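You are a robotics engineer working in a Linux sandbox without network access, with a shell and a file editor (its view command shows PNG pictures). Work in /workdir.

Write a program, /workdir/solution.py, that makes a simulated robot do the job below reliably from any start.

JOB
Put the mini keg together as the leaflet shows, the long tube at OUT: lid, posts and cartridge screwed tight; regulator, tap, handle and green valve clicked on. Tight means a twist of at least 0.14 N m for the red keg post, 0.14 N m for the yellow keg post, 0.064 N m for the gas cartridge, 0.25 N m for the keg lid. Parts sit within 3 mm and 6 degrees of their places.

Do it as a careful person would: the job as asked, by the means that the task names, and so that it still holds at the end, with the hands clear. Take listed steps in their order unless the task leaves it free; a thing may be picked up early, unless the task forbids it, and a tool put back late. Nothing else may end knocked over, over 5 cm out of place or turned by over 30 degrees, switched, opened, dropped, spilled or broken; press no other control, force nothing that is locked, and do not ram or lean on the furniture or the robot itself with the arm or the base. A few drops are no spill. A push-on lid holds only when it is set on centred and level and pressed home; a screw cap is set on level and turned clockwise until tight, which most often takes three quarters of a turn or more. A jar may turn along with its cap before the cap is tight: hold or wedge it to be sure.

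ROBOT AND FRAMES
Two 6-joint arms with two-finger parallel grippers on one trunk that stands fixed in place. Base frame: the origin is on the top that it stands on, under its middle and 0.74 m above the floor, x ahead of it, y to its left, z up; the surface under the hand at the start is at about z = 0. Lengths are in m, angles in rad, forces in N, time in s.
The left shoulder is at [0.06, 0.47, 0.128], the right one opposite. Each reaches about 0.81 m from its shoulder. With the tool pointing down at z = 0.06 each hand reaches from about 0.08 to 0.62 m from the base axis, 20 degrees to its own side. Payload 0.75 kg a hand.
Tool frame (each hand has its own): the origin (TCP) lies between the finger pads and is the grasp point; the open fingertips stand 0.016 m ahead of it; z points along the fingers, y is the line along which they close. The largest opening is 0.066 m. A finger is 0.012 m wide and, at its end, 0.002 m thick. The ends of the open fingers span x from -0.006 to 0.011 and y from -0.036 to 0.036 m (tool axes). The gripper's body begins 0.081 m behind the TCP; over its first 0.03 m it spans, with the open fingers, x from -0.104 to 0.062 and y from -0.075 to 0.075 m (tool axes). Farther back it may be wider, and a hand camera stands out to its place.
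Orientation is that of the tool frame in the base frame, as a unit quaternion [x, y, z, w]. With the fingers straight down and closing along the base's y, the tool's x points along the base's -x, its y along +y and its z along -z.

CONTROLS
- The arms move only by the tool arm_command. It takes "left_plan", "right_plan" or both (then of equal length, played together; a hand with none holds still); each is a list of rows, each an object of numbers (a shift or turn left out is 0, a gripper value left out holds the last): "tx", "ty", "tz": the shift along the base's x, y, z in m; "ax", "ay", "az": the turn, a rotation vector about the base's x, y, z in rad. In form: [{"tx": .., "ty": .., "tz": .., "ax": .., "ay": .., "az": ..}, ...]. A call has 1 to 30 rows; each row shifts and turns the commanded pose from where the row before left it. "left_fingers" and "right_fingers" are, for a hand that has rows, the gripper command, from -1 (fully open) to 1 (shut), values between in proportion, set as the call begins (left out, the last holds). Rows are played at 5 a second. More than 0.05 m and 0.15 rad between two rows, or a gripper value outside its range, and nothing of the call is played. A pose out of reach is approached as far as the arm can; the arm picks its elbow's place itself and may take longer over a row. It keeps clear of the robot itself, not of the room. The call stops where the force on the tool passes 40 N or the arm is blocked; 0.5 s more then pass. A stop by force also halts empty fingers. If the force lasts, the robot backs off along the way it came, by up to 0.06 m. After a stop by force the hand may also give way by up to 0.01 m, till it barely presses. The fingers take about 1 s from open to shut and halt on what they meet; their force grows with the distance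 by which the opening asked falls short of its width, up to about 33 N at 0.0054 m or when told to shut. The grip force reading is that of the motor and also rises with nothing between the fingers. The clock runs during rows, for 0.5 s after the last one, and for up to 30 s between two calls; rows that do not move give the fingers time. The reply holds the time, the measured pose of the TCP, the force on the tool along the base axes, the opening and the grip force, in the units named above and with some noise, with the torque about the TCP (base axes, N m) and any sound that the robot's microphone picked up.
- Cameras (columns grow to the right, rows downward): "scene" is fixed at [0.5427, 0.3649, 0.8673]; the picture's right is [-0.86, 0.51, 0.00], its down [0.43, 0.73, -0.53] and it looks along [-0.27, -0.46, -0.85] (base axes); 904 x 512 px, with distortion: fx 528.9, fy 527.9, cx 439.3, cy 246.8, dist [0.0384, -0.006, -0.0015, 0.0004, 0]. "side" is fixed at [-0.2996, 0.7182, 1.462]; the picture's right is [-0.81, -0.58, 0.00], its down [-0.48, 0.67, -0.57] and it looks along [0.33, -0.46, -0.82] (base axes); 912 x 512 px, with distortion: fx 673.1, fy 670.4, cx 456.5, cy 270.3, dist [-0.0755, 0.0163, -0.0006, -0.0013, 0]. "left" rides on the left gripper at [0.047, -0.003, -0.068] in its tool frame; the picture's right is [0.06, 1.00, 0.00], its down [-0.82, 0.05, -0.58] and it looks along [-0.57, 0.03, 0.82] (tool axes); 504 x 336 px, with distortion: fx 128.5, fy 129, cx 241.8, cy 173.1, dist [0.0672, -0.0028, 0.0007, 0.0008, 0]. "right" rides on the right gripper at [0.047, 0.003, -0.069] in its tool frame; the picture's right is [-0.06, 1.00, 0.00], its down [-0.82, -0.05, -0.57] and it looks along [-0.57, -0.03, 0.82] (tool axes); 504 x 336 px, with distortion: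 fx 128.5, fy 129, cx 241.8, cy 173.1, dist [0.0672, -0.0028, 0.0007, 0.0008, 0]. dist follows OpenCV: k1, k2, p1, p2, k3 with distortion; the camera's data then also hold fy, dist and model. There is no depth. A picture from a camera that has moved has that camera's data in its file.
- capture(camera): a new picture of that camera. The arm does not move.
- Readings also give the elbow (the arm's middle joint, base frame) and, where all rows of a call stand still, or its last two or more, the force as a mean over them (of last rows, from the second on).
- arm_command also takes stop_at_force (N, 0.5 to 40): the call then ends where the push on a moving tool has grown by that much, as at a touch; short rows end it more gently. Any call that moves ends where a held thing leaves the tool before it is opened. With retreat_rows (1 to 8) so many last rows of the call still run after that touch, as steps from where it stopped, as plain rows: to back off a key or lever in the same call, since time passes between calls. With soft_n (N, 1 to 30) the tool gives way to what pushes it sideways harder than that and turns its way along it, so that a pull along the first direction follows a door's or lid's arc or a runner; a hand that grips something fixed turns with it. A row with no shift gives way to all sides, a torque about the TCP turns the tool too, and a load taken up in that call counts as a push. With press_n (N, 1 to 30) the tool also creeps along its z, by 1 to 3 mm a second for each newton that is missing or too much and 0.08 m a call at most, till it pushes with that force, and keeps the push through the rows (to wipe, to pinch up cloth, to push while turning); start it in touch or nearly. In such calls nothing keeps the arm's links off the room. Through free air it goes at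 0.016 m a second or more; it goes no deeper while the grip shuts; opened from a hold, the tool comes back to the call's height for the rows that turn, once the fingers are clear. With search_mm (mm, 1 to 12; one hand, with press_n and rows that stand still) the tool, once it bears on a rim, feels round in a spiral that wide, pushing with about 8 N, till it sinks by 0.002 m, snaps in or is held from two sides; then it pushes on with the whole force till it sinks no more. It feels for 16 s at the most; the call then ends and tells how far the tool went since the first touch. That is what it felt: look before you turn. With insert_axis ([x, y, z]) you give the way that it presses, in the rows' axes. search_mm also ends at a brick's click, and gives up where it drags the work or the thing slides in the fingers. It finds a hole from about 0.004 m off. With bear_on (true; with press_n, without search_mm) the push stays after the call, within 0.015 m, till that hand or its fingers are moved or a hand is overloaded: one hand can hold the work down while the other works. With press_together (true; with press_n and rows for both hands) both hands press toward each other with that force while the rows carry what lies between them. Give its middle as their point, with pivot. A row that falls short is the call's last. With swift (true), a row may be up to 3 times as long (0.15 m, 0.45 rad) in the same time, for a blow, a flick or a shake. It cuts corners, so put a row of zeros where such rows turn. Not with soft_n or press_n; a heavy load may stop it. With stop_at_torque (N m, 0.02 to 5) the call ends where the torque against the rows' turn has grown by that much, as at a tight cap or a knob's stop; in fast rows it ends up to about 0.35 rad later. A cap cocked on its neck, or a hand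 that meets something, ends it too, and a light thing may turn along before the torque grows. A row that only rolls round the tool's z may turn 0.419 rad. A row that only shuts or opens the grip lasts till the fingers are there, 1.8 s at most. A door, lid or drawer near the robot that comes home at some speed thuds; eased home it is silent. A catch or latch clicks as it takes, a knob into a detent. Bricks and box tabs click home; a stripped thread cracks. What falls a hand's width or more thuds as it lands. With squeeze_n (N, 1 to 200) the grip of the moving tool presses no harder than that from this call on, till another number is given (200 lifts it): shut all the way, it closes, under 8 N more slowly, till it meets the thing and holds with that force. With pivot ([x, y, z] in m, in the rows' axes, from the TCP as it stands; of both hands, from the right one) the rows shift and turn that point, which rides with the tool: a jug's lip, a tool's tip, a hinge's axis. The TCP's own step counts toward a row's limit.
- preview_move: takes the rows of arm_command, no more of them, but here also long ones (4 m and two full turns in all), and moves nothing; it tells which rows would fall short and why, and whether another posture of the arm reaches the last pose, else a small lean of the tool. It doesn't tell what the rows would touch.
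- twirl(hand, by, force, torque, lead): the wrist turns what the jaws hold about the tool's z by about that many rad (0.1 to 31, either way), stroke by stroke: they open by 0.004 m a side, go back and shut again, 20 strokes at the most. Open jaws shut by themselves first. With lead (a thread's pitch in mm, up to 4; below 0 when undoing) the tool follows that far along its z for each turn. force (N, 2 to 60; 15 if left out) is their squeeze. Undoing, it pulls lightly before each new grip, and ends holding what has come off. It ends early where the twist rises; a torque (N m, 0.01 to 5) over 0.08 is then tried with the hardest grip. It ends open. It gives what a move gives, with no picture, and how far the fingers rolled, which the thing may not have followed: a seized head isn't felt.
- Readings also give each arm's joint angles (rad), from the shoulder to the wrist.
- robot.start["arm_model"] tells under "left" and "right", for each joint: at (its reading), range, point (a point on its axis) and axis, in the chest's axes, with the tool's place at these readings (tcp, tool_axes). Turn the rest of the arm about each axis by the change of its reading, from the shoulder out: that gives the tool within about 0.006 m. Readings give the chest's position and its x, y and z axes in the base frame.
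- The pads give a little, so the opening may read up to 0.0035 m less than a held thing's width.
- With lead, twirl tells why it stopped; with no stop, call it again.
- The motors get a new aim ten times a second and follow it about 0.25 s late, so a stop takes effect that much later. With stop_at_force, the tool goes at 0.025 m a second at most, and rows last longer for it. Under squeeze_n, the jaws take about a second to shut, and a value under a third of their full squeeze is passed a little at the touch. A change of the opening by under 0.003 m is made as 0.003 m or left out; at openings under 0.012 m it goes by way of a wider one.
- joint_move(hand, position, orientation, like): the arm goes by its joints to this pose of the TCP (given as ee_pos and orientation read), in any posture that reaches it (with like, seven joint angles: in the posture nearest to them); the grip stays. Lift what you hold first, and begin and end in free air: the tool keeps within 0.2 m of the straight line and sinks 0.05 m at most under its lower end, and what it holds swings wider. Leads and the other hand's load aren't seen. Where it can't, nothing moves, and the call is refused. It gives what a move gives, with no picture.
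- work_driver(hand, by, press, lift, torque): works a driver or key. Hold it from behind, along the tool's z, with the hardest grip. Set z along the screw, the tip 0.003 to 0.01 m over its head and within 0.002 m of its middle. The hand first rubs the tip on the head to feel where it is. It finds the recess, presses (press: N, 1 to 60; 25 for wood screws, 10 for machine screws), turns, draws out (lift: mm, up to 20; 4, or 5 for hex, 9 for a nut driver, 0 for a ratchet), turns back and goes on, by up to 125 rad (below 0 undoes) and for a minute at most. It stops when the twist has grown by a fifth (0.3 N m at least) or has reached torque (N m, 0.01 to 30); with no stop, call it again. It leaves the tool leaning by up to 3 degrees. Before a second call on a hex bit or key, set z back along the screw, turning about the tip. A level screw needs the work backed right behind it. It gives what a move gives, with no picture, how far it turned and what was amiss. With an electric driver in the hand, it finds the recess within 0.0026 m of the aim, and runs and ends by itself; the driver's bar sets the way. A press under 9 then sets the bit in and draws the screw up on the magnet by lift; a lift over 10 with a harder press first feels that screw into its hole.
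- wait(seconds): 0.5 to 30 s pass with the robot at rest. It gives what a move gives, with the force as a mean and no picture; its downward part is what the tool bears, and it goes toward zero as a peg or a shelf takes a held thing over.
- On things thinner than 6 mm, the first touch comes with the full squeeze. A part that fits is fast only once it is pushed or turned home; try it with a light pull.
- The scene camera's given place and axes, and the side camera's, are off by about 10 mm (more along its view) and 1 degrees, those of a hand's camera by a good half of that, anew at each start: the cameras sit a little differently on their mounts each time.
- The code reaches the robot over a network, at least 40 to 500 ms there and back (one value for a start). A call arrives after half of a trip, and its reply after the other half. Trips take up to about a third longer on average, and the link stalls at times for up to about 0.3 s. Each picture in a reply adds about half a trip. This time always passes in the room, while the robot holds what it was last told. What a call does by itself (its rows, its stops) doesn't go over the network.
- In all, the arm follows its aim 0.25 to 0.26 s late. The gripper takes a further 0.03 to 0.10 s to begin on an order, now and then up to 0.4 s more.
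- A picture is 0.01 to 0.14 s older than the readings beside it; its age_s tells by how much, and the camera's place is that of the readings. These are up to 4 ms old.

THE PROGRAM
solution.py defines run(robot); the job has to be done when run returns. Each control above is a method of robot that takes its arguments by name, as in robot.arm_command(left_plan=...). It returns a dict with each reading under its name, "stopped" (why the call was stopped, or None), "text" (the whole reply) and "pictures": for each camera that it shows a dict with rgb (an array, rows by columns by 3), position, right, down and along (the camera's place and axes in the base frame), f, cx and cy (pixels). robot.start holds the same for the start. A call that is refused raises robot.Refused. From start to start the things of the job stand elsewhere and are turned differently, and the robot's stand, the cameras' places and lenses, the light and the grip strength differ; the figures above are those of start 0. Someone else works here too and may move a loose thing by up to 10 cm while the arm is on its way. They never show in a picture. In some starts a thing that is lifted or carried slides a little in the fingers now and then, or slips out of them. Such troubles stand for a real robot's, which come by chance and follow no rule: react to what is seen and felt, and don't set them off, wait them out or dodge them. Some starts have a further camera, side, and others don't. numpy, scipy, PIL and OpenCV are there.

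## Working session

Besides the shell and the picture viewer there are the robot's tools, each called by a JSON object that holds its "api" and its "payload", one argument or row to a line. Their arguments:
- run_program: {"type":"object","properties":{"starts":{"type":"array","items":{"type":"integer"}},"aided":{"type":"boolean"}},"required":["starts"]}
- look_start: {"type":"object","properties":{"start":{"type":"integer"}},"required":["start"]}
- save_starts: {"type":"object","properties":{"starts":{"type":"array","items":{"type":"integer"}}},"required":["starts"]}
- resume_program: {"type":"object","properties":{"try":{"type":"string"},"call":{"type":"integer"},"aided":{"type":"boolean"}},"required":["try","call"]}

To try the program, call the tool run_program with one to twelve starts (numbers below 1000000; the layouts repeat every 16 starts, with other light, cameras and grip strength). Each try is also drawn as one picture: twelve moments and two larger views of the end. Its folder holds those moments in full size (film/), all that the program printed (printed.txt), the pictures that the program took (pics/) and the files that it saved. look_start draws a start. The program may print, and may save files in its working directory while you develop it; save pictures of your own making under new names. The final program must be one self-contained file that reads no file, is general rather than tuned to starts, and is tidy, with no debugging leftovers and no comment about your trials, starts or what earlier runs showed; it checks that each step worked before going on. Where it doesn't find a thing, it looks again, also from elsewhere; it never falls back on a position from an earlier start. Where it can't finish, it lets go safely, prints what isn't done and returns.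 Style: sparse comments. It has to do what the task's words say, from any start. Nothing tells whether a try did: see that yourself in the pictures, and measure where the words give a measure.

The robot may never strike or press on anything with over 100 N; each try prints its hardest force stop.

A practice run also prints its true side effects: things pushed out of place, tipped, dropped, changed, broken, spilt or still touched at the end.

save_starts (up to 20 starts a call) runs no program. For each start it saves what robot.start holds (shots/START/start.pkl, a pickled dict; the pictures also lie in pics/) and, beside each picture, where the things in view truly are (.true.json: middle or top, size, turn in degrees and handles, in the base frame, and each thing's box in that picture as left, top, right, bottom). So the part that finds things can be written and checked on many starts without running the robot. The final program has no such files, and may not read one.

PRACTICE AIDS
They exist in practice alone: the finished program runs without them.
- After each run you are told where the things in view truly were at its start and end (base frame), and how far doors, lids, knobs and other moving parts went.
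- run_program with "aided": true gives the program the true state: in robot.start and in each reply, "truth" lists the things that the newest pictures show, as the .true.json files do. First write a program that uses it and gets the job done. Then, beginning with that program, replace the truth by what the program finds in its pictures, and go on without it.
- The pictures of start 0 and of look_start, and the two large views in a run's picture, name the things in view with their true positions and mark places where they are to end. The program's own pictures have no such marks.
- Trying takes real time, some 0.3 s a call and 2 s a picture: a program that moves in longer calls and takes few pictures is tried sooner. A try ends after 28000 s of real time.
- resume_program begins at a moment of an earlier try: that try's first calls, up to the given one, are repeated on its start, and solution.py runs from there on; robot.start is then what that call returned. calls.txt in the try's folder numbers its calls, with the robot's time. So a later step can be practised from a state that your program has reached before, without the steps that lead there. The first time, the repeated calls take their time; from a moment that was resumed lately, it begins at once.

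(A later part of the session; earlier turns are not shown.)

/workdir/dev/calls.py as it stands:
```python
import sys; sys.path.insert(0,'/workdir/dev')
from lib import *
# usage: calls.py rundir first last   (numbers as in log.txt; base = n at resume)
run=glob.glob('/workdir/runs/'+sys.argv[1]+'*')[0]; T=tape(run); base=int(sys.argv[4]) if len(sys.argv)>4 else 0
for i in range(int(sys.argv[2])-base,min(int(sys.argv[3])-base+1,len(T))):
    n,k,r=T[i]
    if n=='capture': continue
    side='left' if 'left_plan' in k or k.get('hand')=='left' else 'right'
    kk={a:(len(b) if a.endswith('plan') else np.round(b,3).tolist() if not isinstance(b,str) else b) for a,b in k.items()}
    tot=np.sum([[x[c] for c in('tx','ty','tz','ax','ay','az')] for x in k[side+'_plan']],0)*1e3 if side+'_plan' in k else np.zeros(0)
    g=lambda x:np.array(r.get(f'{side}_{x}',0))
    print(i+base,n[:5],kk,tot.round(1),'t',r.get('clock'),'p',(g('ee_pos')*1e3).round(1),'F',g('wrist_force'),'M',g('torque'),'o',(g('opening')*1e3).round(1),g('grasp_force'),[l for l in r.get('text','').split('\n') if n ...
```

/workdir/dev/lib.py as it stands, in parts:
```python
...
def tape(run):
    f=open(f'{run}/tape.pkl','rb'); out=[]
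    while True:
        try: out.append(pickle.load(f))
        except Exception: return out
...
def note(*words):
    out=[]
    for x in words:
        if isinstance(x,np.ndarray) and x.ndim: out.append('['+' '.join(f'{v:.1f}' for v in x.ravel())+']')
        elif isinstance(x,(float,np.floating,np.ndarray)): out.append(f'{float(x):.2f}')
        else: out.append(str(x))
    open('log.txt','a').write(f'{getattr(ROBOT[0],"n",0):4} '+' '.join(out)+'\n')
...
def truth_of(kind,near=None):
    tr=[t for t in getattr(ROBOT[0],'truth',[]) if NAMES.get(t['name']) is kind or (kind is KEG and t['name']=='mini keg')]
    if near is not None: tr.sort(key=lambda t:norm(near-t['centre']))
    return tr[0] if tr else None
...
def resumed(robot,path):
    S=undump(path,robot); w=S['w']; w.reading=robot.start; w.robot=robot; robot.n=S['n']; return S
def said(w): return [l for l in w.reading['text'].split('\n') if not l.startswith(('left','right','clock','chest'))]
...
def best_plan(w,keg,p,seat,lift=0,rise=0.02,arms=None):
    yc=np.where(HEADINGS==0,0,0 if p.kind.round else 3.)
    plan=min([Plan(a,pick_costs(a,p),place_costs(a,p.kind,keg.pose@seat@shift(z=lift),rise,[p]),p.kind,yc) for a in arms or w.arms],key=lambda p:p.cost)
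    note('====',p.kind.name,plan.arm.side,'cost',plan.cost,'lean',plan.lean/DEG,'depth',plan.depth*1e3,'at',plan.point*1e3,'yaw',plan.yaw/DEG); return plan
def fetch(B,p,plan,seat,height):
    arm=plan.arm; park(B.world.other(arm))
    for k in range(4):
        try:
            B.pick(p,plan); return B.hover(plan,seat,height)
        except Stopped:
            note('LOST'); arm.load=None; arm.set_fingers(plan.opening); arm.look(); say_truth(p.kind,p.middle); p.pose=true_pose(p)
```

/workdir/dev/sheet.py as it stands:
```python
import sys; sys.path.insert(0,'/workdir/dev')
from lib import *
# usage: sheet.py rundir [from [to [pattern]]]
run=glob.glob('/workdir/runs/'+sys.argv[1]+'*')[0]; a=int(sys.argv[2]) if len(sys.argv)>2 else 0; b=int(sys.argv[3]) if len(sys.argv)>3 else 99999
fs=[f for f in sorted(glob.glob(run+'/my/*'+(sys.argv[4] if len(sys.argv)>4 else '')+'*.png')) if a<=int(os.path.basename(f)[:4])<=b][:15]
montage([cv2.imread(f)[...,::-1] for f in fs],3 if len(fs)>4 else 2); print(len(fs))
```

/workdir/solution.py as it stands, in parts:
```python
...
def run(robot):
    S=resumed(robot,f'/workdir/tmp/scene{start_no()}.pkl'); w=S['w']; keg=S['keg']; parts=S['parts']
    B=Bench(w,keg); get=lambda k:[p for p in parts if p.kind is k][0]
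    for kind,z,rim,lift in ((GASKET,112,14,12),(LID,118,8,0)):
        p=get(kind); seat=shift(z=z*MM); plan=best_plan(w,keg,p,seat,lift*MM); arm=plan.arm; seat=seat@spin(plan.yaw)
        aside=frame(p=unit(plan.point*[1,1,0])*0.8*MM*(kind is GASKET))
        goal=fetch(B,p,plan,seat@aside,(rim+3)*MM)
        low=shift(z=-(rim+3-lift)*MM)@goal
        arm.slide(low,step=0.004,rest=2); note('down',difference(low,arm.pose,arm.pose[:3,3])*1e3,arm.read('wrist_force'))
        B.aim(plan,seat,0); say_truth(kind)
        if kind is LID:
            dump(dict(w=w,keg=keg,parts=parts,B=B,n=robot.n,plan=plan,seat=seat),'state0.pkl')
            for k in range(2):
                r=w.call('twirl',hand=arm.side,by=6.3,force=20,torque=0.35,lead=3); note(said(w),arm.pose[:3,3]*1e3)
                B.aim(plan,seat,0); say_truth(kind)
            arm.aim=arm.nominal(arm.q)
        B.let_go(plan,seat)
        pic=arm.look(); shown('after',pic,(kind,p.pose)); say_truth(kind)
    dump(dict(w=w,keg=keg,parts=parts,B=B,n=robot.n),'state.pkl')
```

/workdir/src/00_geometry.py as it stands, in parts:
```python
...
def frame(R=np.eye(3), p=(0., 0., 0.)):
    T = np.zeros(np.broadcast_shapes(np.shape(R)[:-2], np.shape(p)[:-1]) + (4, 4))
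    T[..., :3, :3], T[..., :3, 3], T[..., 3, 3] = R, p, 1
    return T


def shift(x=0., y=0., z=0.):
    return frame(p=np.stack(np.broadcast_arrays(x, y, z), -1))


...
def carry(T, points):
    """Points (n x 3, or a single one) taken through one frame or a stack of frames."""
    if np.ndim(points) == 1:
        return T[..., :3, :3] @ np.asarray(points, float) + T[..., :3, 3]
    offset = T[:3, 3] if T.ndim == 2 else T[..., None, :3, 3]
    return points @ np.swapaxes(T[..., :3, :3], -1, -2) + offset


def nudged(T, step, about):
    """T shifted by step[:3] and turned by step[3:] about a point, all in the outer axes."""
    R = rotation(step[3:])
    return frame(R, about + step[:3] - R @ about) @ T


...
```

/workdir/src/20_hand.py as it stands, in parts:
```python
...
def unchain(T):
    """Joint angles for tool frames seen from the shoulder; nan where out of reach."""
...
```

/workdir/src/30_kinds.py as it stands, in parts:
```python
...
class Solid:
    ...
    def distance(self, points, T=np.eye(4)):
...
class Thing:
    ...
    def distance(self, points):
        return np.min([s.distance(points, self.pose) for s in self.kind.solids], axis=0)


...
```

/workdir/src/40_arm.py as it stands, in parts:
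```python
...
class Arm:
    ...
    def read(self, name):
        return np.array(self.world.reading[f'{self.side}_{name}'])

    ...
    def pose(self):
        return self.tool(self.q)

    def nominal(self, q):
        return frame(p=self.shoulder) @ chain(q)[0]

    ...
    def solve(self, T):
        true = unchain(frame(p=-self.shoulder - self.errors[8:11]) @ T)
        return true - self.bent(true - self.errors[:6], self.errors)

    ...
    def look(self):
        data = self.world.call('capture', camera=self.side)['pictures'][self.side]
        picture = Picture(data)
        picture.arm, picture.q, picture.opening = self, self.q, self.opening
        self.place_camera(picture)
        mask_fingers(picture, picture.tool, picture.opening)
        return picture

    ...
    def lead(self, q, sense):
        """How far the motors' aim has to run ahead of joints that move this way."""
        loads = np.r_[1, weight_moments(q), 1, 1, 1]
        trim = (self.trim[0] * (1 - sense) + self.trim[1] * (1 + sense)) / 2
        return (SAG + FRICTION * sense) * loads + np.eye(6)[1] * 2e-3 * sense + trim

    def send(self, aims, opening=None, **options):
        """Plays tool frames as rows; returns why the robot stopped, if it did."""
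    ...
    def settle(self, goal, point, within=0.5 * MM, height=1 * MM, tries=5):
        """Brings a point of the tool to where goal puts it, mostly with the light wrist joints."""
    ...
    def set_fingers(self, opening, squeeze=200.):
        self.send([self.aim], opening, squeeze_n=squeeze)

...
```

```bash
cd /workdir; cat runs/018*/log.txt | cut -c1-330; python3 dev/sheet.py 018 112
```

```text
  91 ==== gasket right cost inf lean -75.00 depth 13.50 at [0.0 -23.2 4.5] yaw 0.00
  92 LOST
  94 TRUTH gasket [337.0 2.0 3.0] yaw 13.00 tilt 0 keg [326.0 -62.0 63.0] -90.00 0 
  95 LOST
  97 TRUTH gasket [337.0 2.0 3.0] yaw 13.00 tilt 0 keg [326.0 -62.0 63.0] -90.00 0 
  98 LOST
 100 TRUTH gasket [337.0 2.0 3.0] yaw 13.00 tilt 0 keg [326.0 -62.0 63.0] -90.00 0 
 101 LOST
 103 TRUTH gasket [337.0 2.0 3.0] yaw 13.00 tilt 0 keg [326.0 -62.0 63.0] -90.00 0 
 103 Traceback (most recent call last):
  File "/workdir/dev/lib.py", line 121, in run
    try: f(robot)
         ~^^^^^^^
  File "solution.py", line 12, in run
    low=shift(z=-(rim+3-lift)*MM)@goal
        ~~~~~~~~~~~~~~~~~~~~~~~~~^~~~~
ValueError: matmul: Input operand 1 does not have enough dimensions (has 0, gufunc core with signature (n?,k),(k,m?)->(n?,m?) requires 1)
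Traceback (most recent call last):
  File "/workdir/dev/sheet.py", line 6, in <module>
    montage([cv2.imread(f)[...,::-1] for f in fs],3 if len(fs)>4 else 2); print(len(fs))
    ~~~~~~~^^^^^^^^^^^^^^^^^^^^^^^^^^^^^^^^^^^^^^^^^^^^^^^^^^^^^^^^^^^^^
  File "/workdir/dev/lib.py", line 8, in montage
    h=max(i.shape[0] for i in ims); w=max(i.shape[1] for i in ims)
ValueError: max() iterable argument is empty
```

```bash
cd /workdir; python3 - <<'E'
s=open('dev/lib.py').read()
s=s.replace("    yc=np.where(","    low=carry(p.pose,p.kind.skin)[:,2].min(); p.pose=shift(z=-low+(.004 if any(hasattr(t.kind,'holes') and t.distance(p.pose[:3,3]+UP*.005)<0 for t in w.things) else 0))@p.pose\n    yc=np.where(")
s=s.replace("'yaw',plan.yaw/DEG); return plan","'yaw',plan.yaw/DEG,'low',low*1e3)\n    assert np.isfinite(plan.cost); return plan")
s=s.replace("        except Stopped:\n            note('LOST')","        except Stopped as e:\n            assert 'left the tool' in str(e)\n            note('LOST')")
open('dev/lib.py','w').write(s)
E
```

```text
(no output)
```

{"api": "resume_program", "payload": {
  "try": "010_start16",
  "call": 91,
  "aided": true
}}

```text
start 16: the program ran to its end; ended at 173 s after 0 calls; force stops 0; side effects: none; picture: runs/019_start16/film.png
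truly, at the start (base frame, m): mini keg middle [0.326, -0.062, 0.063], turned -90.0 degrees; short dip tube middle [0.519, 0.19, 0.018], turned -118.0 degrees; long dip tube middle [0.419, 0.212, 0.057], turned -100.0 degrees; poppet valve middle [0.361, 0.274, 0.013], turned -21.0 degrees; poppet valve middle [0.138, 0.19, 0.013], turned 131.0 degrees; lid gasket middle [0.328, -0.399, 0.003], turned 13.0 degrees; keg lid middle [0.258, -0.274, 0.007], turned 99.0 degrees; relief valve middle [0.459, -0.069, 0.009], turned 28.0 degrees; red keg post middle [0.312, 0.104, 0.013], turned -96.0 degrees; yellow keg post middle [0.283, -0.195, 0.013], turned 162.0 degrees; gas regulator middle [0.173, 0.004, 0.014], turned 138.0 degrees; tap coupler middle [0.175, -0.092, 0.01], turned -13.0 degrees; tap handle middle [0.356, -0.291, 0.011], turned -148.0 degrees; gas cartridge middle [0.253, 0.101, 0.036], turned -80.0 degrees; cartridge block middle [0.253, 0.101, 0.015], turned -80.0 degrees; tube block middle [0.41, 0.159, 0.011], turned -100.0 degrees
truly, at the end (base frame, m): mini keg middle [0.326, -0.062, 0.063], turned -90.0 degrees; short dip tube middle [0.519, 0.19, 0.018], turned -118.0 degrees; long dip tube middle [0.419, 0.212, 0.057], turned -100.0 degrees; poppet valve middle [0.361, 0.274, 0.013], turned -21.0 degrees; poppet valve middle [0.138, 0.19, 0.013], turned 131.0 degrees; lid gasket middle [0.328, -0.399, 0.003], turned 13.0 degrees; keg lid middle [0.258, -0.274, 0.007], turned 99.0 degrees; relief valve middle [0.459, -0.069, 0.009], turned 28.0 degrees; red keg post middle [0.312, 0.104, 0.013], turned -96.0 degrees; yellow keg post middle [0.283, -0.195, 0.013], turned 162.0 degrees; gas regulator middle [0.173, 0.004, 0.014],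 turned 138.0 degrees; tap coupler middle [0.175, -0.092, 0.01], turned -13.0 degrees; tap handle middle [0.356, -0.291, 0.011], turned -148.0 degrees; gas cartridge middle [0.253, 0.101, 0.036], turned -80.0 degrees; white lead middle [0.329, 0.384, 0.003]; white plug middle [0.309, 0.481, 0.006], turned -180.0 degrees
EXC AssertionError()
```

```bash
cd /workdir; cat runs/019*/log.txt | cut -c1-330; python3 dev/sheet.py 019 112
```

```text
  91 ==== gasket right cost inf lean -75.00 depth 13.50 at [0.0 -23.2 4.5] yaw 0.00 low -0.08
  91 Traceback (most recent call last):
  File "/workdir/dev/lib.py", line 121, in run
    try: f(robot)
         ~^^^^^^^
  File "solution.py", line 9, in run
    p=get(kind); seat=shift(z=z*MM); plan=best_plan(w,keg,p,seat,lift*MM); arm=plan.arm; seat=seat@spin(plan.yaw)
                                          ~~~~~~~~~^^^^^^^^^^^^^^^^^^^^^^
  File "/workdir/dev/lib.py", line 135, in best_plan
    assert np.isfinite(plan.cost); return plan
           ~~~~~~~~~~~^^^^^^^^^^^
AssertionError
Traceback (most recent call last):
  File "/workdir/dev/sheet.py", line 6, in <module>
    montage([cv2.imread(f)[...,::-1] for f in fs],3 if len(fs)>4 else 2); print(len(fs))
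    ~~~~~~~^^^^^^^^^^^^^^^^^^^^^^^^^^^^^^^^^^^^^^^^^^^^^^^^^^^^^^^^^^^^^
  File "/workdir/dev/lib.py", line 8, in montage
    h=max(i.shape[0] for i in ims); w=max(i.shape[1] for i in ims)
ValueError: max() iterable argument is empty
```

```bash
cd /workdir; sed -i 's/(GASKET,112,14,12)/(GASKET,112,14,13)/' solution.py; sed -i 's/^montage(\[cv2.imread(f)/if fs: montage([cv2.imread(f)/' dev/sheet.py
```

```text
(no output)
```

{"api": "resume_program", "payload": {
  "try": "010_start16",
  "call": 91,
  "aided": true
}}

```text
start 16: the program ran to its end; ended at 347 s after 47 calls; force stops 0; side effects: none; picture: runs/020_start16/film.png
truly, at the start (base frame, m): mini keg middle [0.326, -0.062, 0.063], turned -90.0 degrees; short dip tube middle [0.519, 0.19, 0.018], turned -118.0 degrees; long dip tube middle [0.419, 0.212, 0.057], turned -100.0 degrees; poppet valve middle [0.361, 0.274, 0.013], turned -21.0 degrees; poppet valve middle [0.138, 0.19, 0.013], turned 131.0 degrees; lid gasket middle [0.328, -0.399, 0.003], turned 13.0 degrees; keg lid middle [0.258, -0.274, 0.007], turned 99.0 degrees; relief valve middle [0.459, -0.069, 0.009], turned 28.0 degrees; red keg post middle [0.312, 0.104, 0.013], turned -96.0 degrees; yellow keg post middle [0.283, -0.195, 0.013], turned 162.0 degrees; gas regulator middle [0.173, 0.004, 0.014], turned 138.0 degrees; tap coupler middle [0.175, -0.092, 0.01], turned -13.0 degrees; tap handle middle [0.356, -0.291, 0.011], turned -148.0 degrees; gas cartridge middle [0.253, 0.101, 0.036], turned -80.0 degrees; cartridge block middle [0.253, 0.101, 0.015], turned -80.0 degrees; tube block middle [0.41, 0.159, 0.011], turned -100.0 degrees
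truly, at the end (base frame, m): mini keg middle [0.326, -0.062, 0.063], turned -90.0 degrees; short dip tube middle [0.519, 0.19, 0.018], turned -118.0 degrees; long dip tube middle [0.419, 0.212, 0.057], turned -100.0 degrees; poppet valve middle [0.361, 0.274, 0.013], turned -21.0 degrees; poppet valve middle [0.138, 0.19, 0.013], turned 131.0 degrees; lid gasket middle [0.327, -0.063, 0.115], turned -47.0 degrees; keg lid middle [0.326, -0.062, 0.127], turned -169.0 degrees; relief valve middle [0.459, -0.069, 0.009], turned 28.0 degrees; red keg post middle [0.312, 0.104, 0.013], turned -96.0 degrees; yellow keg post middle [0.283, -0.195, 0.013], turned 162.0 degrees; gas regulator middle [0.173, 0.004, 0.014], turned 138.0 degrees; tap coupler middle [0.175, -0.092, 0.01], turned -13.0 degrees; tap handle middle [0.356, -0.291, 0.011], turned -148.0 degrees; gas cartridge middle [0.253, 0.101, 0.036], turned -80.0 degrees; valve block middle [0.428, -0.2, 0.008], turned -90.0 degrees; cartridge block middle [0.253, 0.101, 0.015], turned -80.0 degrees
  [stop] 134 twirl the arm has no room for the strokes
  [stop] 136 twirl the grip shut on nothing
EXC Trouble('out of reach')
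```

```bash
cd /workdir; cat runs/020*/log.txt | cut -c1-330; python3 dev/sheet.py 020 112
```

```text
  91 ==== gasket right cost 2.10 lean 0.00 depth 13.50 at [-11.6 20.1 4.5] yaw 30.00 low -0.08
  93 pick fit 0.74 [-0.1 -0.4 0.3 -0.1 -0.3 -0.1]
  95 pick fit 0.64 [-0.1 -0.1 0.0 0.3 -1.1 0.4]
  95    settle [-0.1 -0.8 -0.9 0.3 1.0 4.6]
  96    settle [0.4 -0.7 -0.1 0.8 -0.6 0.4]
  97    settle [-0.1 -0.0 0.3 0.2 1.9 -0.1]
  98    settle [-0.1 -0.1 0.1 0.8 0.3 -0.2]
  99 shut [-0.1 -0.1 0.1 0.8 0.3 -0.2] 5.30 7.60 31.60
 101 held 0.54 5.40 [-0.2 -0.5 0.2 -2.4 -27.5 -0.6]
 103 load 0.57 [-0.2 -0.3 -0.0 -6.8 -24.2 -1.8] [0.6 0.4 0.8 17.1 26.8 27.2]
 103 keg 0.60 [0.4 0.3 -0.1 -5.5 0.8 6.4] [0.1 0.1 0.2 3.9 4.0 3.0]
 105 load 0.58 [-0.1 -0.0 0.3 12.8 -24.9 1.0] [0.6 0.4 0.7 17.2 26.7 27.2]
 105 keg 0.61 [-0.4 0.7 -0.1 -0.2 -0.4 2.4] [0.1 0.1 0.2 3.5 3.3 2.7]
 105    settle [0.7 -0.4 -3.7 27.3 12.2 2.0]
 106    settle [-0.4 -0.2 -0.4 30.7 8.0 1.6]
 107    settle [-0.5 -0.3 -0.5 30.2 8.3 1.6]
 108    settle [0.0 0.3 0.4 28.2 -3.5 -7.7]
 109    settle [-0.1 0.3 0.3 28.3 -3.5 -7.6]
 110    settle [0.5 -0.4 0.2 23.5 -9.2 -9.4]
 110 hover [0.5 -0.4 0.2 23.5 -9.2 -9.4]
 111 down [-0.2 0.4 1.2 -1.9 0.1 2.9] [5.0 8.7 1.3]
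 112 load 0.61 [-0.1 -0.1 0.1 26.3 -10.5 0.8] [0.6 0.4 0.7 17.4 26.7 27.3]
 112 keg 0.54 [0.1 -0.3 0.3 4.4 -4.7 0.9] [0.1 0.1 0.2 3.4 3.4 2.6]
 112 TRUTH gasket [-2.0 1.0 129.0] yaw -46.00 tilt 4 keg [326.0 -62.0 63.0] -90.00 0 
 115 TRUTH gasket [0.0 0.0 122.0] yaw -46.00 tilt 15 keg [326.0 -62.0 63.0] -90.00 0 
 115 ==== lid right cost 0.28 lean 0.00 depth 11.00 at [-0.0 0.0 9.0] yaw 135.00 low 0.23
 117 pick fit 0.65 [0.8 -0.2 -0.6 0.2 -0.5 -0.2]
 119 pick fit 0.61 [-0.0 -0.0 0.2 0.5 -0.9 0.0]
 119    settle [-0.2 -1.5 -0.8 -0.1 -1.0 -2.2]
 120    settle [0.6 -0.7 0.3 0.5 -1.6 -2.1]
 121    settle [0.1 1.0 1.1 9.0 -0.5 -4.1]
 122    settle [-0.1 -0.8 -0.6 2.4 -0.5 -4.3]
 123    settle [0.6 -0.2 0.1 2.6 -0.8 -5.4]
 124 shut [0.6 -0.2 0.1 2.6 -0.8 -5.4] 53.10 53.60 32.60
 126 held 0.53 53.10 [-0.5 -0.3 0.2 10.2 -13.9 0.1]
 128 load 0.53 [-0.0 -0.1 0.3 0.0 11.3 0.0] [0.1 0.2 0.3 13.6 13.6 30.0]
 128 keg 0.59 [-0.4 -0.3 0.2 -4.6 0.4 1.8] [0.2 0.1 0.1 3.2 3.4 3.3]
 130 load 0.53 [-0.2 -0.0 0.3 0.1 -12.7 -0.0] [0.1 0.2 0.4 14.0 14.4 30.0]
 130 keg 0.54 [0.3 0.5 0.2 -1.6 4.2 -3.6] [0.2 0.1 0.1 2.8 3.1 3.0]
 130    settle [0.0 -0.4 -2.1 -4.9 5.4 -6.2]
 131    settle [0.0 -0.1 -0.7 -7.2 7.1 -5.8]
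 131 hover [0.0 -0.1 -0.7 -7.2 7.1 -5.8]
 132 down [-0.2 0.3 2.7 0.9 -2.9 1.2] [-1.1 0.2 9.6]
 133 load 0.44 [0.1 -0.3 -1.2 1.5 3.9 0.0] [0.1 0.1 0.4 15.8 16.7 30.0]
 133 keg 0.61 [0.4 -0.7 -0.0 5.8 2.0 -1.9] [0.1 0.1 0.1 2.4 2.2 2.5]
 133 TRUTH lid [0.0 0.0 129.0] yaw 141.00 tilt 0 keg [326.0 -62.0 63.0] -90.00 0 
 134 ['fingers rolled: 3.735', 'strokes: 5', 'stopped: the arm has no room for the strokes'] [323.5 -65.5 142.9]
 135 load 0.29 [-0.9 0.3 1.0 -16.5 -39.2 -0.4] [0.2 0.2 0.5 18.0 21.5 30.0]
 135 keg 0.54 [-0.3 -0.3 0.3 4.1 -6.5 -5.2] [0.2 0.1 0.1 2.7 3.0 3.1]
 135 TRUTH lid [0.0 0.0 128.0] yaw -78.00 tilt 0 keg [326.0 -62.0 63.0] -90.00 0 
 136 ['fingers rolled: 1.606', 'strokes: 3', 'stopped: the grip shut on nothing'] [335.7 -71.1 152.5]
 137 load 0.11 [0.5 -0.0 -0.1 -2.6 22.4 -0.1] [0.4 0.2 1.4 24.1 37.7 30.0]
 137 keg 0.58 [-0.6 0.2 0.2 0.2 -4.5 5.5] [0.2 0.1 0.2 4.2 4.8 5.2]
 137 TRUTH lid [0.0 0.0 127.0] yaw -168.00 tilt 0 keg [326.0 -62.0 63.0] -90.00 0 
 138 Traceback (most recent call last):
  File "/workdir/dev/lib.py", line 121, in run
    try: f(robot)
         ~^^^^^^^
  File "solution.py", line 21, in run
    B.let_go(plan,seat)
    ~~~~~~~~^^^^^^^^^^^
  File "/workdir/src/80_handle.py", line 103, in let_go
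    arm.slide(arm.pose @ shift(z=-BACK_OFF), rest=2)
    ~~~~~~~~~^^^^^^^^^^^^^^^^^^^^^^^^^^^^^^^^^^^^^^^
  File "/workdir/src/40_arm.py", line 150, in slide
    raise Trouble('out of reach')
lib.Trouble: out of reach

10
```

```bash
cd /workdir; python3 dev/calls.py 020 132 138 91; python3 - <<'E'
import sys; sys.path.insert(0,'/workdir/dev')
from lib import *
T=tape(glob.glob('runs/020*')[0])
for i in (41,43,45): print(T[i][2]['right_joint angles'])
E
```

```text
132 arm_c {'right_plan': 6} [  0.9   1.1 -25.8 -28.3  16.1  -5.3] t 228.2 p [325.1 -54.7 139.3] F [-1.1  0.2  9.6] M [-0.14 -0.08  0.03] o 52.7 31.5 ["right joints allow a turn about the tool's z of: [3.491, -2.443]"]
134 twirl {'hand': 'right', 'by': 6.3, 'force': 20, 'torque': 0.35, 'lead': 3} [] t 284.6 p [325.5 -57.1 141. ] F [2.8 5.1 0.6] M [-0.03  0.24  0.02] o 52.3 18.6 ['fingers rolled: 3.735', 'strokes: 5', 'stopped: the arm has no room for the strokes']
136 twirl {'hand': 'right', 'by': 6.3, 'force': 20, 'torque': 0.35, 'lead': 3} [] t 344.9 p [337.8 -62.7 150.6] F [0.9 1.4 0.5] M [ 0.02 -0.05  0.02] o 0.0 25.0 ['fingers rolled: 1.606', 'strokes: 3', 'stopped: the grip shut on nothing']
138 arm_c {'right_plan': 1, 'squeeze_n': 200.0, 'right_fingers': -0.867} [0. 0. 0. 0. 0. 0.] t 346.6 p [334.9 -61.7 151.1] F [-1.6 -4.2 -0.9] M [ 0.09 -0.03  0.04] o 61.7 0.1 ["right joints allow a turn about the tool's z of: [0.0, -6.109]"]
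[1.005, 0.487, 0.0, 1.171, -0.009, 1.48, -0.545]
[1.0, 0.483, 0.0, 1.173, 0.0, 1.485, 2.581]
[0.97, 0.476, 0.0, 1.152, 0.003, 1.499, 3.058]
```

View /workdir/tmp/a.png

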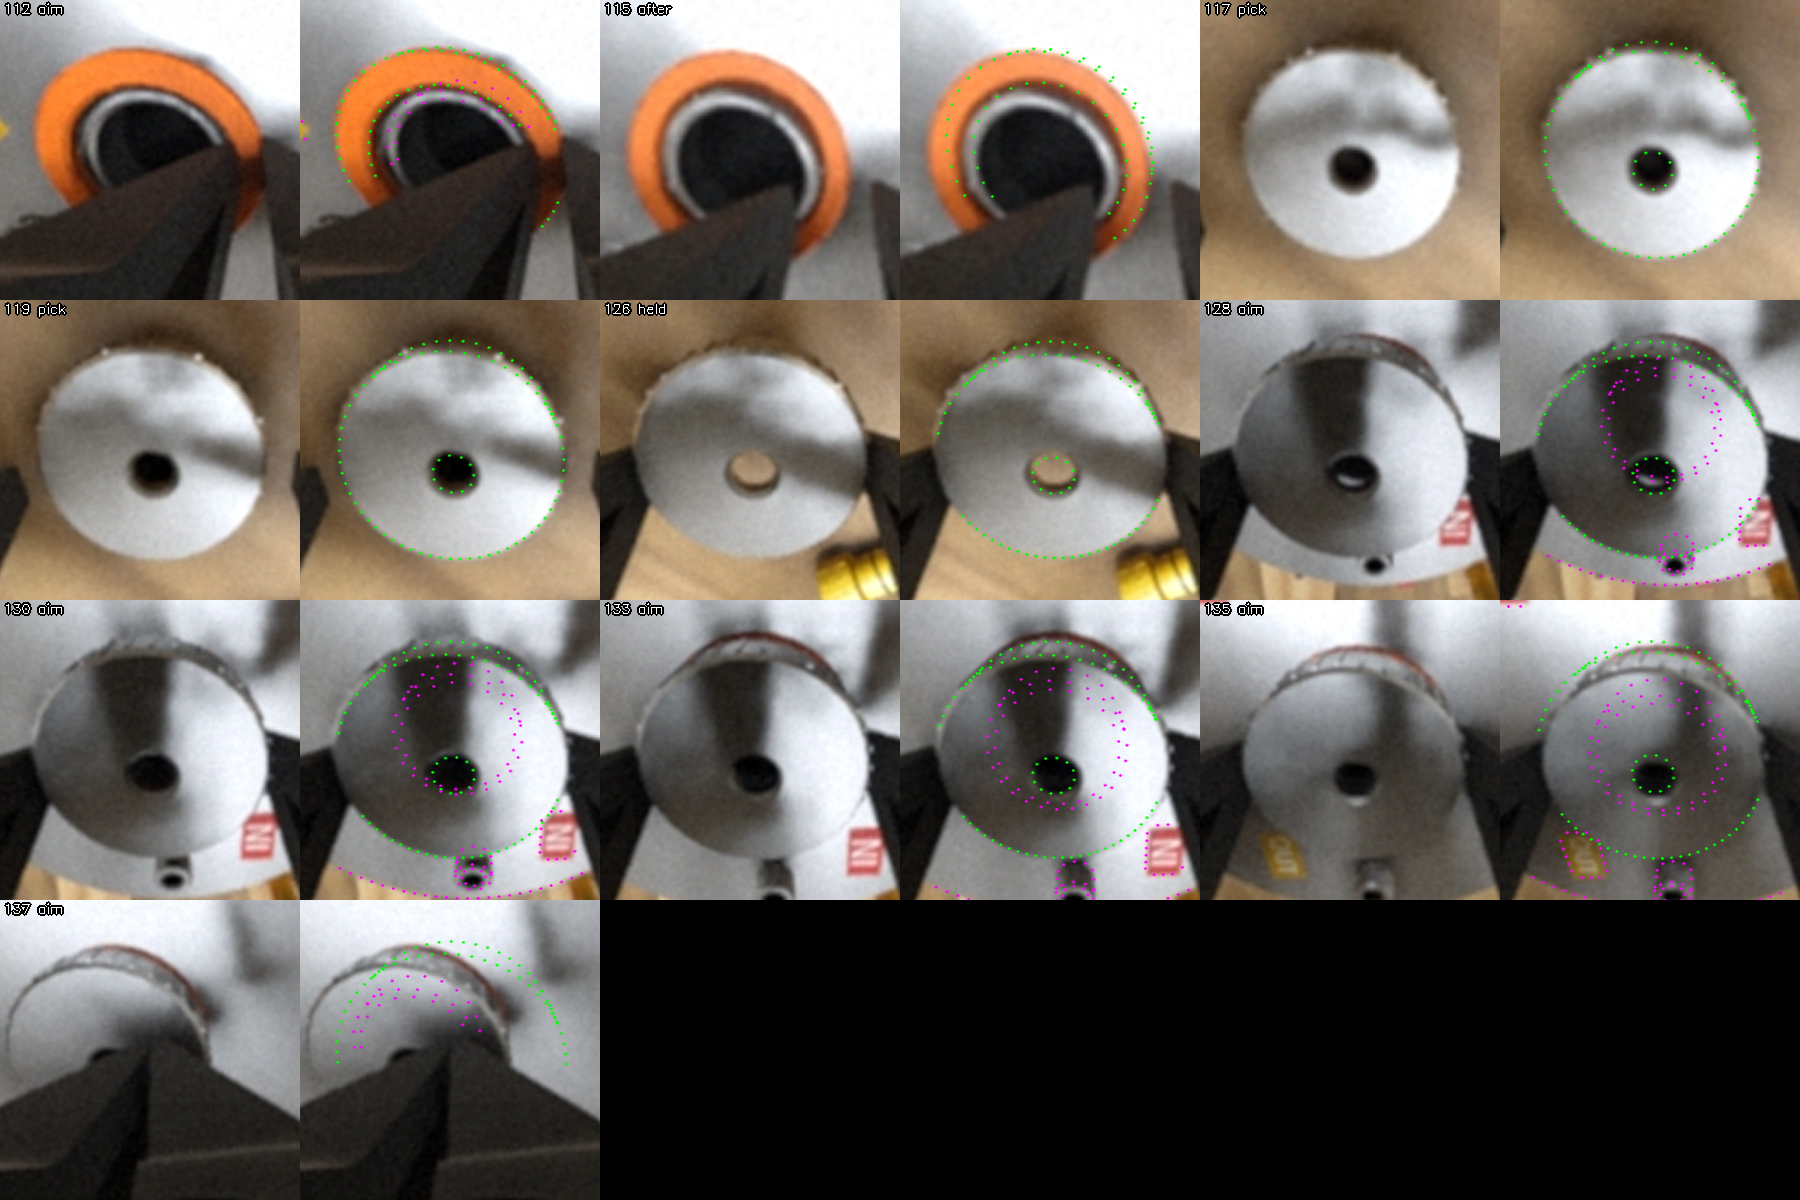

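```bash
cd /workdir; cat runs/020*/calls.txt | sed -n '40,45p;130,136p'; cat > solution.py <<'E'
import sys; sys.path.insert(0,'/workdir/dev')
from lib import *
@guarded
def run(robot):
    S=resumed(robot,glob.glob('/workdir/runs/020*/state0.pkl')[0]); w=S['w']; keg=S['keg']; B=S['B']; plan=S['plan']; arm=plan.arm; seat=S['seat']
    def log(tag):
        arm.look(); t=truth_of(LID); k=truth_of(KEG)
        note(tag,'q6',arm.q[5],'aim',unchain(frame(p=-arm.shoulder)@arm.aim)[5],'p',arm.pose[:3,3]*1e3,'F',arm.read('wrist_force'),'Mz',arm.read('torque')[2],'lid',t['centre'][2]*1e3,t['yaw'],t['tilt'],'keg',np.array(k['centre'][:2])*1e3,k['yaw'],[x for x in said(w) if 'allow' not in x])
    axis=(keg.pose@seat)[:3,3]
    def roll(by,step=0.14,**o):
        T=arm.pose; n=int(abs(by)/step)+1; q0=arm.q; a0=unchain(frame(p=-arm.shoulder)@arm.aim)
        q=arm.solve(np.array([nudged(T,np.r_[0,0,0,0,0,by*(k+1)/n],axis) for k in range(n)]))
        q[:,5]=np.unwrap(np.r_[q0[5],q[:,5]])[1:]
        return arm.send(arm.nominal(q-q0+a0),**o)
    log('start')
    tight=0
    for stroke in range(4):
        while arm.q[5]>-2.4 and tight<4:
            s=roll(-0.5,0.07,press_n=8.,stop_at_torque=[0.15,0.2,0.3,0.6][tight]); log('roll'); tight+=bool(s)
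        if tight>=4: break
        arm.set_fingers(WIDE); T=arm.pose; arm.aim=arm.nominal(arm.q+arm.lead(arm.q,0)); roll(2.6-arm.q[5]); log('back')
        arm.settle(frame(p=np.r_[axis[:2]-carry(arm.pose,TIP)[:2],0.1275-carry(arm.pose,TIP)[2]-.002])@arm.pose,TIP); arm.set_fingers(0); log('shut')
E
```

```text
40 86.2 s arm_command
41 86.3 s capture
42 88.7 s arm_command
43 88.8 s capture
44 93.7 s arm_command
45 93.7 s capture
130 225.4 s capture
131 226.4 s arm_command
132 228.2 s arm_command
133 228.3 s capture
134 284.6 s twirl
135 284.6 s capture
136 344.9 s twirl
```

{"api": "resume_program", "payload": {
  "try": "020_start16",
  "call": 133,
  "aided": true
}}

```text
start 16: the program ran to its end; ended at 298 s after 121 calls; force stops 0; side effects: none; picture: runs/021_start16/film.png
truly, at the start (base frame, m): mini keg middle [0.326, -0.062, 0.063], turned -90.0 degrees; short dip tube middle [0.519, 0.19, 0.018], turned -118.0 degrees; long dip tube middle [0.419, 0.212, 0.057], turned -100.0 degrees; poppet valve middle [0.361, 0.274, 0.013], turned -21.0 degrees; poppet valve middle [0.138, 0.19, 0.013], turned 131.0 degrees; lid gasket middle [0.328, -0.399, 0.003], turned 13.0 degrees; keg lid middle [0.258, -0.274, 0.007], turned 99.0 degrees; relief valve middle [0.459, -0.069, 0.009], turned 28.0 degrees; red keg post middle [0.312, 0.104, 0.013], turned -96.0 degrees; yellow keg post middle [0.283, -0.195, 0.013], turned 162.0 degrees; gas regulator middle [0.173, 0.004, 0.014], turned 138.0 degrees; tap coupler middle [0.175, -0.092, 0.01], turned -13.0 degrees; tap handle middle [0.356, -0.291, 0.011], turned -148.0 degrees; gas cartridge middle [0.253, 0.101, 0.036], turned -80.0 degrees; cartridge block middle [0.253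, 0.101, 0.015], turned -80.0 degrees; tube block middle [0.41, 0.159, 0.011], turned -100.0 degrees
truly, at the end (base frame, m): mini keg middle [0.3, -0.041, 0.063], turned -85.0 degrees; short dip tube middle [0.519, 0.19, 0.018], turned -118.0 degrees; long dip tube middle [0.419, 0.212, 0.057], turned -100.0 degrees; poppet valve middle [0.361, 0.274, 0.013], turned -21.0 degrees; poppet valve middle [0.138, 0.19, 0.013], turned 131.0 degrees; lid gasket middle [0.3, -0.041, 0.115], turned -37.0 degrees; keg lid middle [0.3, -0.041, 0.128], turned -98.0 degrees; relief valve middle [0.459, -0.069, 0.009], turned 28.0 degrees; red keg post middle [0.312, 0.104, 0.013], turned -96.0 degrees; yellow keg post middle [0.283, -0.195, 0.013], turned 162.0 degrees; gas regulator middle [0.173, 0.004, 0.014], turned 138.0 degrees; tap coupler middle [0.175, -0.092, 0.01], turned -13.0 degrees; tap handle middle [0.356, -0.291, 0.011], turned -148.0 degrees; gas cartridge middle [0.253, 0.101, 0.036], turned -80.0 degrees; cartridge block middle [0.253, 0.101, 0.015], turned -80.0 degrees; white lead middle [0.329, 0.384, 0.003]
  [stop] 231 arm_command stopped in row 7 (right hand): the torque grew by the amount asked; the commanded pose is now the measured one
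  [stop] 241 arm_command stopped in row 6 (right hand): the held thing left the tool; the commanded pose is now the measured one
EXC ValueError('cannot convert float NaN to integer')
```

```bash
cd /workdir; cat runs/021*/log.txt | cut -c1-330
```

```text
 134 start q6 -0.55 aim -0.54 p [323.0 -63.1 141.2] F [-1.1 -0.4 8.4] Mz 0.06 lid 129.00 141.00 0 keg [326.0 -62.0] -90.00 ['taken']
 136 roll q6 -0.07 aim -0.05 p [324.3 -63.4 141.3] F [-1.3 -1.8 6.3] Mz 0.06 lid 129.00 113.00 0 keg [326.0 -62.0] -90.00 []
 138 roll q6 0.43 aim 0.44 p [325.7 -64.5 141.0] F [-1.4 -2.4 8.3] Mz 0.09 lid 129.00 84.00 0 keg [326.0 -62.0] -90.00 []
 140 roll q6 0.93 aim 0.94 p [326.0 -65.8 140.6] F [1.2 -1.4 8.2] Mz 0.08 lid 129.00 55.00 0 keg [326.0 -62.0] -90.00 []
 142 roll q6 1.43 aim 1.44 p [325.9 -67.2 140.1] F [0.8 1.2 10.0] Mz 0.06 lid 128.00 26.00 0 keg [326.0 -62.0] -90.00 []
 144 roll q6 1.93 aim 1.94 p [324.8 -68.5 139.6] F [-1.2 -0.8 7.2] Mz 0.07 lid 128.00 -3.00 0 keg [326.0 -62.0] -90.00 []
 146 roll q6 2.43 aim 2.44 p [323.3 -68.3 138.7] F [0.0 -1.0 7.8] Mz 0.06 lid 128.00 -35.00 0 keg [326.0 -62.0] -90.00 []
 148 roll q6 2.94 aim 2.95 p [322.2 -68.1 138.7] F [-0.9 -0.9 6.9] Mz 0.05 lid 128.00 -64.00 0 keg [326.0 -62.0] -90.00 []
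 150 roll q6 3.04 aim -2.82 p [322.0 -68.0 138.6] F [-0.7 -0.9 11.5] Mz 0.07 lid 128.00 -69.00 0 keg [327.0 -62.0] -90.00 []
 152 roll q6 3.06 aim -2.31 p [322.0 -68.0 138.6] F [-1.1 -0.1 6.9] Mz 0.03 lid 128.00 -70.00 0 keg [327.0 -62.0] -90.00 []
 154 roll q6 3.06 aim -1.80 p [322.1 -67.9 138.6] F [-2.3 -1.7 6.4] Mz 0.02 lid 128.00 -70.00 0 keg [327.0 -62.0] -90.00 []
 156 roll q6 3.06 aim -1.29 p [322.1 -68.0 138.6] F [-0.8 0.8 7.7] Mz 0.03 lid 128.00 -70.00 0 keg [327.0 -62.0] -90.00 []
 158 roll q6 3.06 aim -0.78 p [322.1 -68.0 138.6] F [-2.8 -1.7 5.9] Mz 0.07 lid 128.00 -70.00 0 keg [327.0 -62.0] -90.00 []
 160 roll q6 3.06 aim -0.26 p [322.1 -68.0 138.6] F [-2.1 0.9 8.8] Mz 0.02 lid 128.00 -70.00 0 keg [327.0 -62.0] -90.00 []
 162 roll q6 3.06 aim 0.25 p [322.1 -68.0 138.6] F [-3.3 -0.8 6.2] Mz 0.08 lid 128.00 -70.00 0 keg [327.0 -62.0] -90.00 []
 164 roll q6 3.06 aim 0.76 p [322.1 -68.0 138.6] F [-2.5 1.2 9.5] Mz 0.03 lid 128.00 -70.00 0 keg [327.0 -62.0] -90.00 []
 166 roll q6 3.06 aim 1.27 p [322.0 -68.0 138.6] F [-4.9 0.5 7.0] Mz -0.02 lid 128.00 -70.00 0 keg [327.0 -62.0] -90.00 []
 168 roll q6 3.06 aim 1.78 p [322.0 -68.0 138.6] F [-3.7 1.6 6.9] Mz 0.07 lid 128.00 -70.00 0 keg [327.0 -62.0] -90.00 []
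 170 roll q6 3.06 aim 2.29 p [322.0 -68.1 138.6] F [-5.3 -1.6 6.9] Mz 0.02 lid 128.00 -70.00 0 keg [327.0 -62.0] -90.00 []
 172 roll q6 3.06 aim 2.80 p [322.0 -68.1 138.6] F [-4.1 2.6 7.2] Mz 0.04 lid 128.00 -70.00 0 keg [327.0 -62.0] -90.00 []
 174 roll q6 3.06 aim -2.97 p [322.0 -68.1 138.6] F [-6.2 0.0 6.6] Mz 0.08 lid 128.00 -70.00 0 keg [327.0 -62.0] -90.00 []
 176 roll q6 3.06 aim -2.46 p [322.2 -68.1 138.6] F [-4.6 1.7 8.9] Mz -0.01 lid 128.00 -70.00 0 keg [327.0 -62.0] -90.00 []
 178 roll q6 3.06 aim -1.95 p [322.1 -68.1 138.5] F [-4.7 2.3 11.0] Mz 0.07 lid 128.00 -70.00 0 keg [327.0 -62.0] -90.00 []
 180 roll q6 3.06 aim -1.44 p [322.1 -68.1 138.4] F [-4.4 3.4 10.3] Mz 0.04 lid 128.00 -70.00 0 keg [327.0 -62.0] -90.00 []
 182 roll q6 3.06 aim -0.92 p [322.3 -68.2 138.3] F [-5.3 2.4 9.9] Mz 0.04 lid 128.00 -70.00 0 keg [327.0 -62.0] -90.00 []
 184 roll q6 3.06 aim -0.41 p [322.2 -68.2 138.3] F [-5.5 2.9 9.3] Mz 0.05 lid 128.00 -70.00 0 keg [327.0 -62.0] -90.00 []
 186 roll q6 3.06 aim 0.10 p [322.3 -68.0 138.1] F [-6.0 2.8 11.8] Mz 0.09 lid 128.00 -71.00 0 keg [327.0 -62.0] -90.00 []
 188 roll q6 3.06 aim 0.62 p [322.3 -68.2 138.1] F [-6.3 3.4 10.4] Mz 0.06 lid 128.00 -71.00 0 keg [327.0 -62.0] -90.00 []
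 190 roll q6 3.05 aim 1.13 p [322.4 -68.2 138.2] F [-6.4 5.5 11.4] Mz 0.06 lid 128.00 -71.00 0 keg [327.0 -62.0] -90.00 []
 192 roll q6 3.05 aim 1.65 p [322.4 -68.2 138.1] F [-7.6 3.6 10.8] Mz 0.09 lid 128.00 -71.00 0 keg [327.0 -62.0] -90.00 []
 194 roll q6 3.05 aim 2.16 p [322.4 -68.2 137.9] F [-7.2 4.8 10.9] Mz 0.11 lid 128.00 -71.00 0 keg [327.0 -62.0] -90.00 []
 196 roll q6 3.05 aim 2.68 p [322.4 -68.2 138.0] F [-8.0 3.3 6.8] Mz 0.05 lid 128.00 -71.00 0 keg [327.0 -62.0] -90.00 []
 198 roll q6 3.05 aim -3.09 p [322.4 -68.2 138.0] F [-8.2 4.0 6.5] Mz 0.06 lid 128.00 -71.00 0 keg [327.0 -62.0] -90.00 []
 200 roll q6 3.05 aim -2.57 p [322.5 -68.3 138.0] F [-8.8 4.9 7.1] Mz 0.03 lid 128.00 -71.00 0 keg [327.0 -62.0] -90.00 []
 202 roll q6 3.05 aim -2.06 p [322.5 -68.2 138.0] F [-7.7 4.7 6.8] Mz 0.06 lid 128.00 -71.00 0 keg [327.0 -62.0] -90.00 []
 204 roll q6 3.05 aim -1.54 p [322.5 -68.3 137.9] F [-7.8 5.6 8.0] Mz 0.05 lid 128.00 -71.00 0 keg [327.0 -62.0] -90.00 []
 206 roll q6 3.05 aim -1.03 p [322.6 -68.3 137.8] F [-8.2 5.3 10.4] Mz 0.04 lid 128.00 -71.00 0 keg [327.0 -62.0] -90.00 []
 208 roll q6 3.05 aim -0.51 p [322.6 -68.3 137.7] F [-9.6 5.3 9.8] Mz 0.06 lid 128.00 -71.00 0 keg [327.0 -62.0] -90.00 []
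 210 roll q6 3.05 aim 0.01 p [322.6 -68.4 137.6] F [-9.5 7.6 8.5] Mz 0.05 lid 128.00 -71.00 0 keg [327.0 -62.0] -90.00 []
 212 roll q6 3.05 aim 0.53 p [322.7 -68.4 137.6] F [-11.9 4.0 4.2] Mz 0.09 lid 128.00 -71.00 0 keg [327.0 -62.0] -90.00 []
 214 roll q6 3.05 aim 1.05 p [322.8 -68.3 137.5] F [-9.5 6.5 4.9] Mz 0.08 lid 128.00 -72.00 0 keg [327.0 -62.0] -90.00 []
 216 roll q6 3.05 aim 1.58 p [322.7 -68.4 137.4] F [-9.6 7.7 10.2] Mz 0.10 lid 128.00 -72.00 0 keg [327.0 -62.0] -90.00 []
 218 roll q6 3.05 aim 2.10 p [322.8 -68.4 137.4] F [-11.1 6.6 7.6] Mz 0.05 lid 128.00 -72.00 0 keg [327.0 -62.0] -90.00 []
 220 roll q6 3.05 aim 2.62 p [322.8 -68.4 137.2] F [-10.0 6.8 10.6] Mz 0.09 lid 128.00 -72.00 0 keg [327.0 -62.0] -90.00 []
 222 roll q6 3.05 aim -3.13 p [322.9 -68.3 137.0] F [-10.4 6.6 9.5] Mz 0.09 lid 128.00 -72.00 0 keg [327.0 -62.0] -90.00 []
 224 roll q6 3.05 aim -2.60 p [322.9 -68.4 136.9] F [-11.0 6.3 5.8] Mz 0.09 lid 128.00 -72.00 0 keg [327.0 -62.0] -90.00 []
 226 roll q6 3.05 aim -2.08 p [323.0 -68.4 136.6] F [-11.6 8.3 8.4] Mz 0.10 lid 128.00 -73.00 0 keg [327.0 -62.0] -90.00 []
 228 roll q6 3.05 aim -1.54 p [323.8 -68.4 137.1] F [-11.4 9.1 9.5] Mz 0.04 lid 128.00 -73.00 0 keg [328.0 -62.0] -90.00 []
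 230 roll q6 3.05 aim -1.01 p [325.1 -68.8 137.7] F [-10.8 8.5 8.8] Mz 0.07 lid 129.00 -74.00 1 keg [328.0 -62.0] -91.00 []
 232 roll q6 3.00 aim 3.00 p [327.9 -71.8 138.5] F [-4.7 -2.0 -5.8] Mz -0.04 lid 131.00 -82.00 2 keg [330.0 -63.0] -91.00 ['stopped in row 7 (right hand): the torque grew by the amount asked; the commanded pose is now the measured one']
 234 roll q6 3.03 aim -2.60 p [329.6 -70.1 138.6] F [-2.0 2.6 -2.6] Mz 0.02 lid 131.00 -83.00 2 keg [331.0 -61.0] -93.00 []
 236 roll q6 3.03 aim -1.90 p [328.4 -68.5 137.6] F [-3.7 3.1 5.8] Mz -0.11 lid 130.00 -83.00 2 keg [331.0 -60.0] -93.00 []
 238 roll q6 3.03 aim -1.20 p [328.1 -68.0 137.5] F [-3.3 3.5 5.3] Mz -0.17 lid 130.00 -83.00 1 keg [331.0 -60.0] -93.00 []
 240 roll q6 3.03 aim -0.50 p [326.1 -66.7 136.6] F [-2.3 3.9 4.7] Mz -0.03 lid 128.00 -83.00 0 keg [329.0 -59.0] -93.00 []
 242 roll q6 2.99 aim 2.99 p [346.8 -75.1 147.1] F [4.3 -5.4 7.7] Mz -0.09 lid 128.00 -111.00 0 keg [329.0 -59.0] -93.00 ['stopped in row 6 (right hand): the held thing left the tool; the commanded pose is now the measured one']
 244 roll q6 3.06 aim -2.37 p [352.8 -77.1 146.4] F [7.2 1.0 5.8] Mz 0.02 lid 128.00 -113.00 0 keg [329.0 -59.0] -93.00 []
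 246 roll q6 3.06 aim -1.39 p [352.7 -77.4 146.3] F [6.7 0.6 6.9] Mz 0.04 lid 128.00 -113.00 0 keg [329.0 -59.0] -93.00 []
 248 roll q6 2.57 aim -0.36 p [264.9 -21.9 152.3] F [3.5 3.1 0.2] Mz 0.13 lid 128.00 -98.00 0 keg [300.0 -41.0] -85.00 []
 250 roll q6 2.97 aim -0.80 p [158.5 16.2 93.8] F [2.4 1.9 -2.6] Mz 0.03 lid 128.00 -98.00 0 keg [300.0 -41.0] -85.00 []
 252 roll q6 2.55 aim -2.70 p [81.0 151.7 183.6] F [-1.9 -5.0 -0.1] Mz -0.01 lid 128.00 -98.00 0 keg [300.0 -41.0] -85.00 []
 254 roll q6 2.86 aim 0.03 p [155.4 248.0 195.0] F [-0.7 -6.4 1.6] Mz 0.05 lid 128.00 -98.00 0 keg [300.0 -41.0] -85.00 []
 254 Traceback (most recent call last):
  File "/workdir/dev/lib.py", line 121, in run
    try: f(robot)
         ~^^^^^^^
  File "solution.py", line 19, in run
    s=roll(-0.5,0.07,press_n=8.,stop_at_torque=[0.15,0.2,0.3,0.6][tight]); log('roll'); tight+=bool(s)
  File "solution.py", line 14, in roll
    return arm.send(arm.nominal(q-q0+a0),**o)
           ~~~~~~~~^^^^^^^^^^^^^^^^^^^^^^^^^^
  File "/workdir/src/40_arm.py", line 113, in send
    count = int(max(norm(step[:3]) / ROW_SHIFT, norm(step[3:]) / ROW_TURN)) + 1
            ~~~^^^^^^^^^^^^^^^^^^^^^^^^^^^^^^^^^^^^^^^^^^^^^^^^^^^^^^^^^^^^
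ValueError: cannot convert float NaN to integer
```

```bash
cd /workdir; python3 - <<'E'
s=open('solution.py').read()
s=s.replace("while arm.q[5]>-2.4 and","while arm.q[5]<2.3 and").replace("roll(2.6-arm.q[5])","roll(2.6+arm.q[5])").replace("range(4):","range(3):")
s=s.replace("s=roll(-0.5,0.07,","s=roll(-min(1.,2.8-arm.q[5]),0.07,").replace("[x for x in said(w) if 'allow' not in x]","str(w.reading['stopped'])[:50]")
s=s.replace("'aim',unchain(frame(p=-arm.shoulder)@arm.aim)[5],","")
open('solution.py','w').write(s)
E
```

```text
(no output)
```

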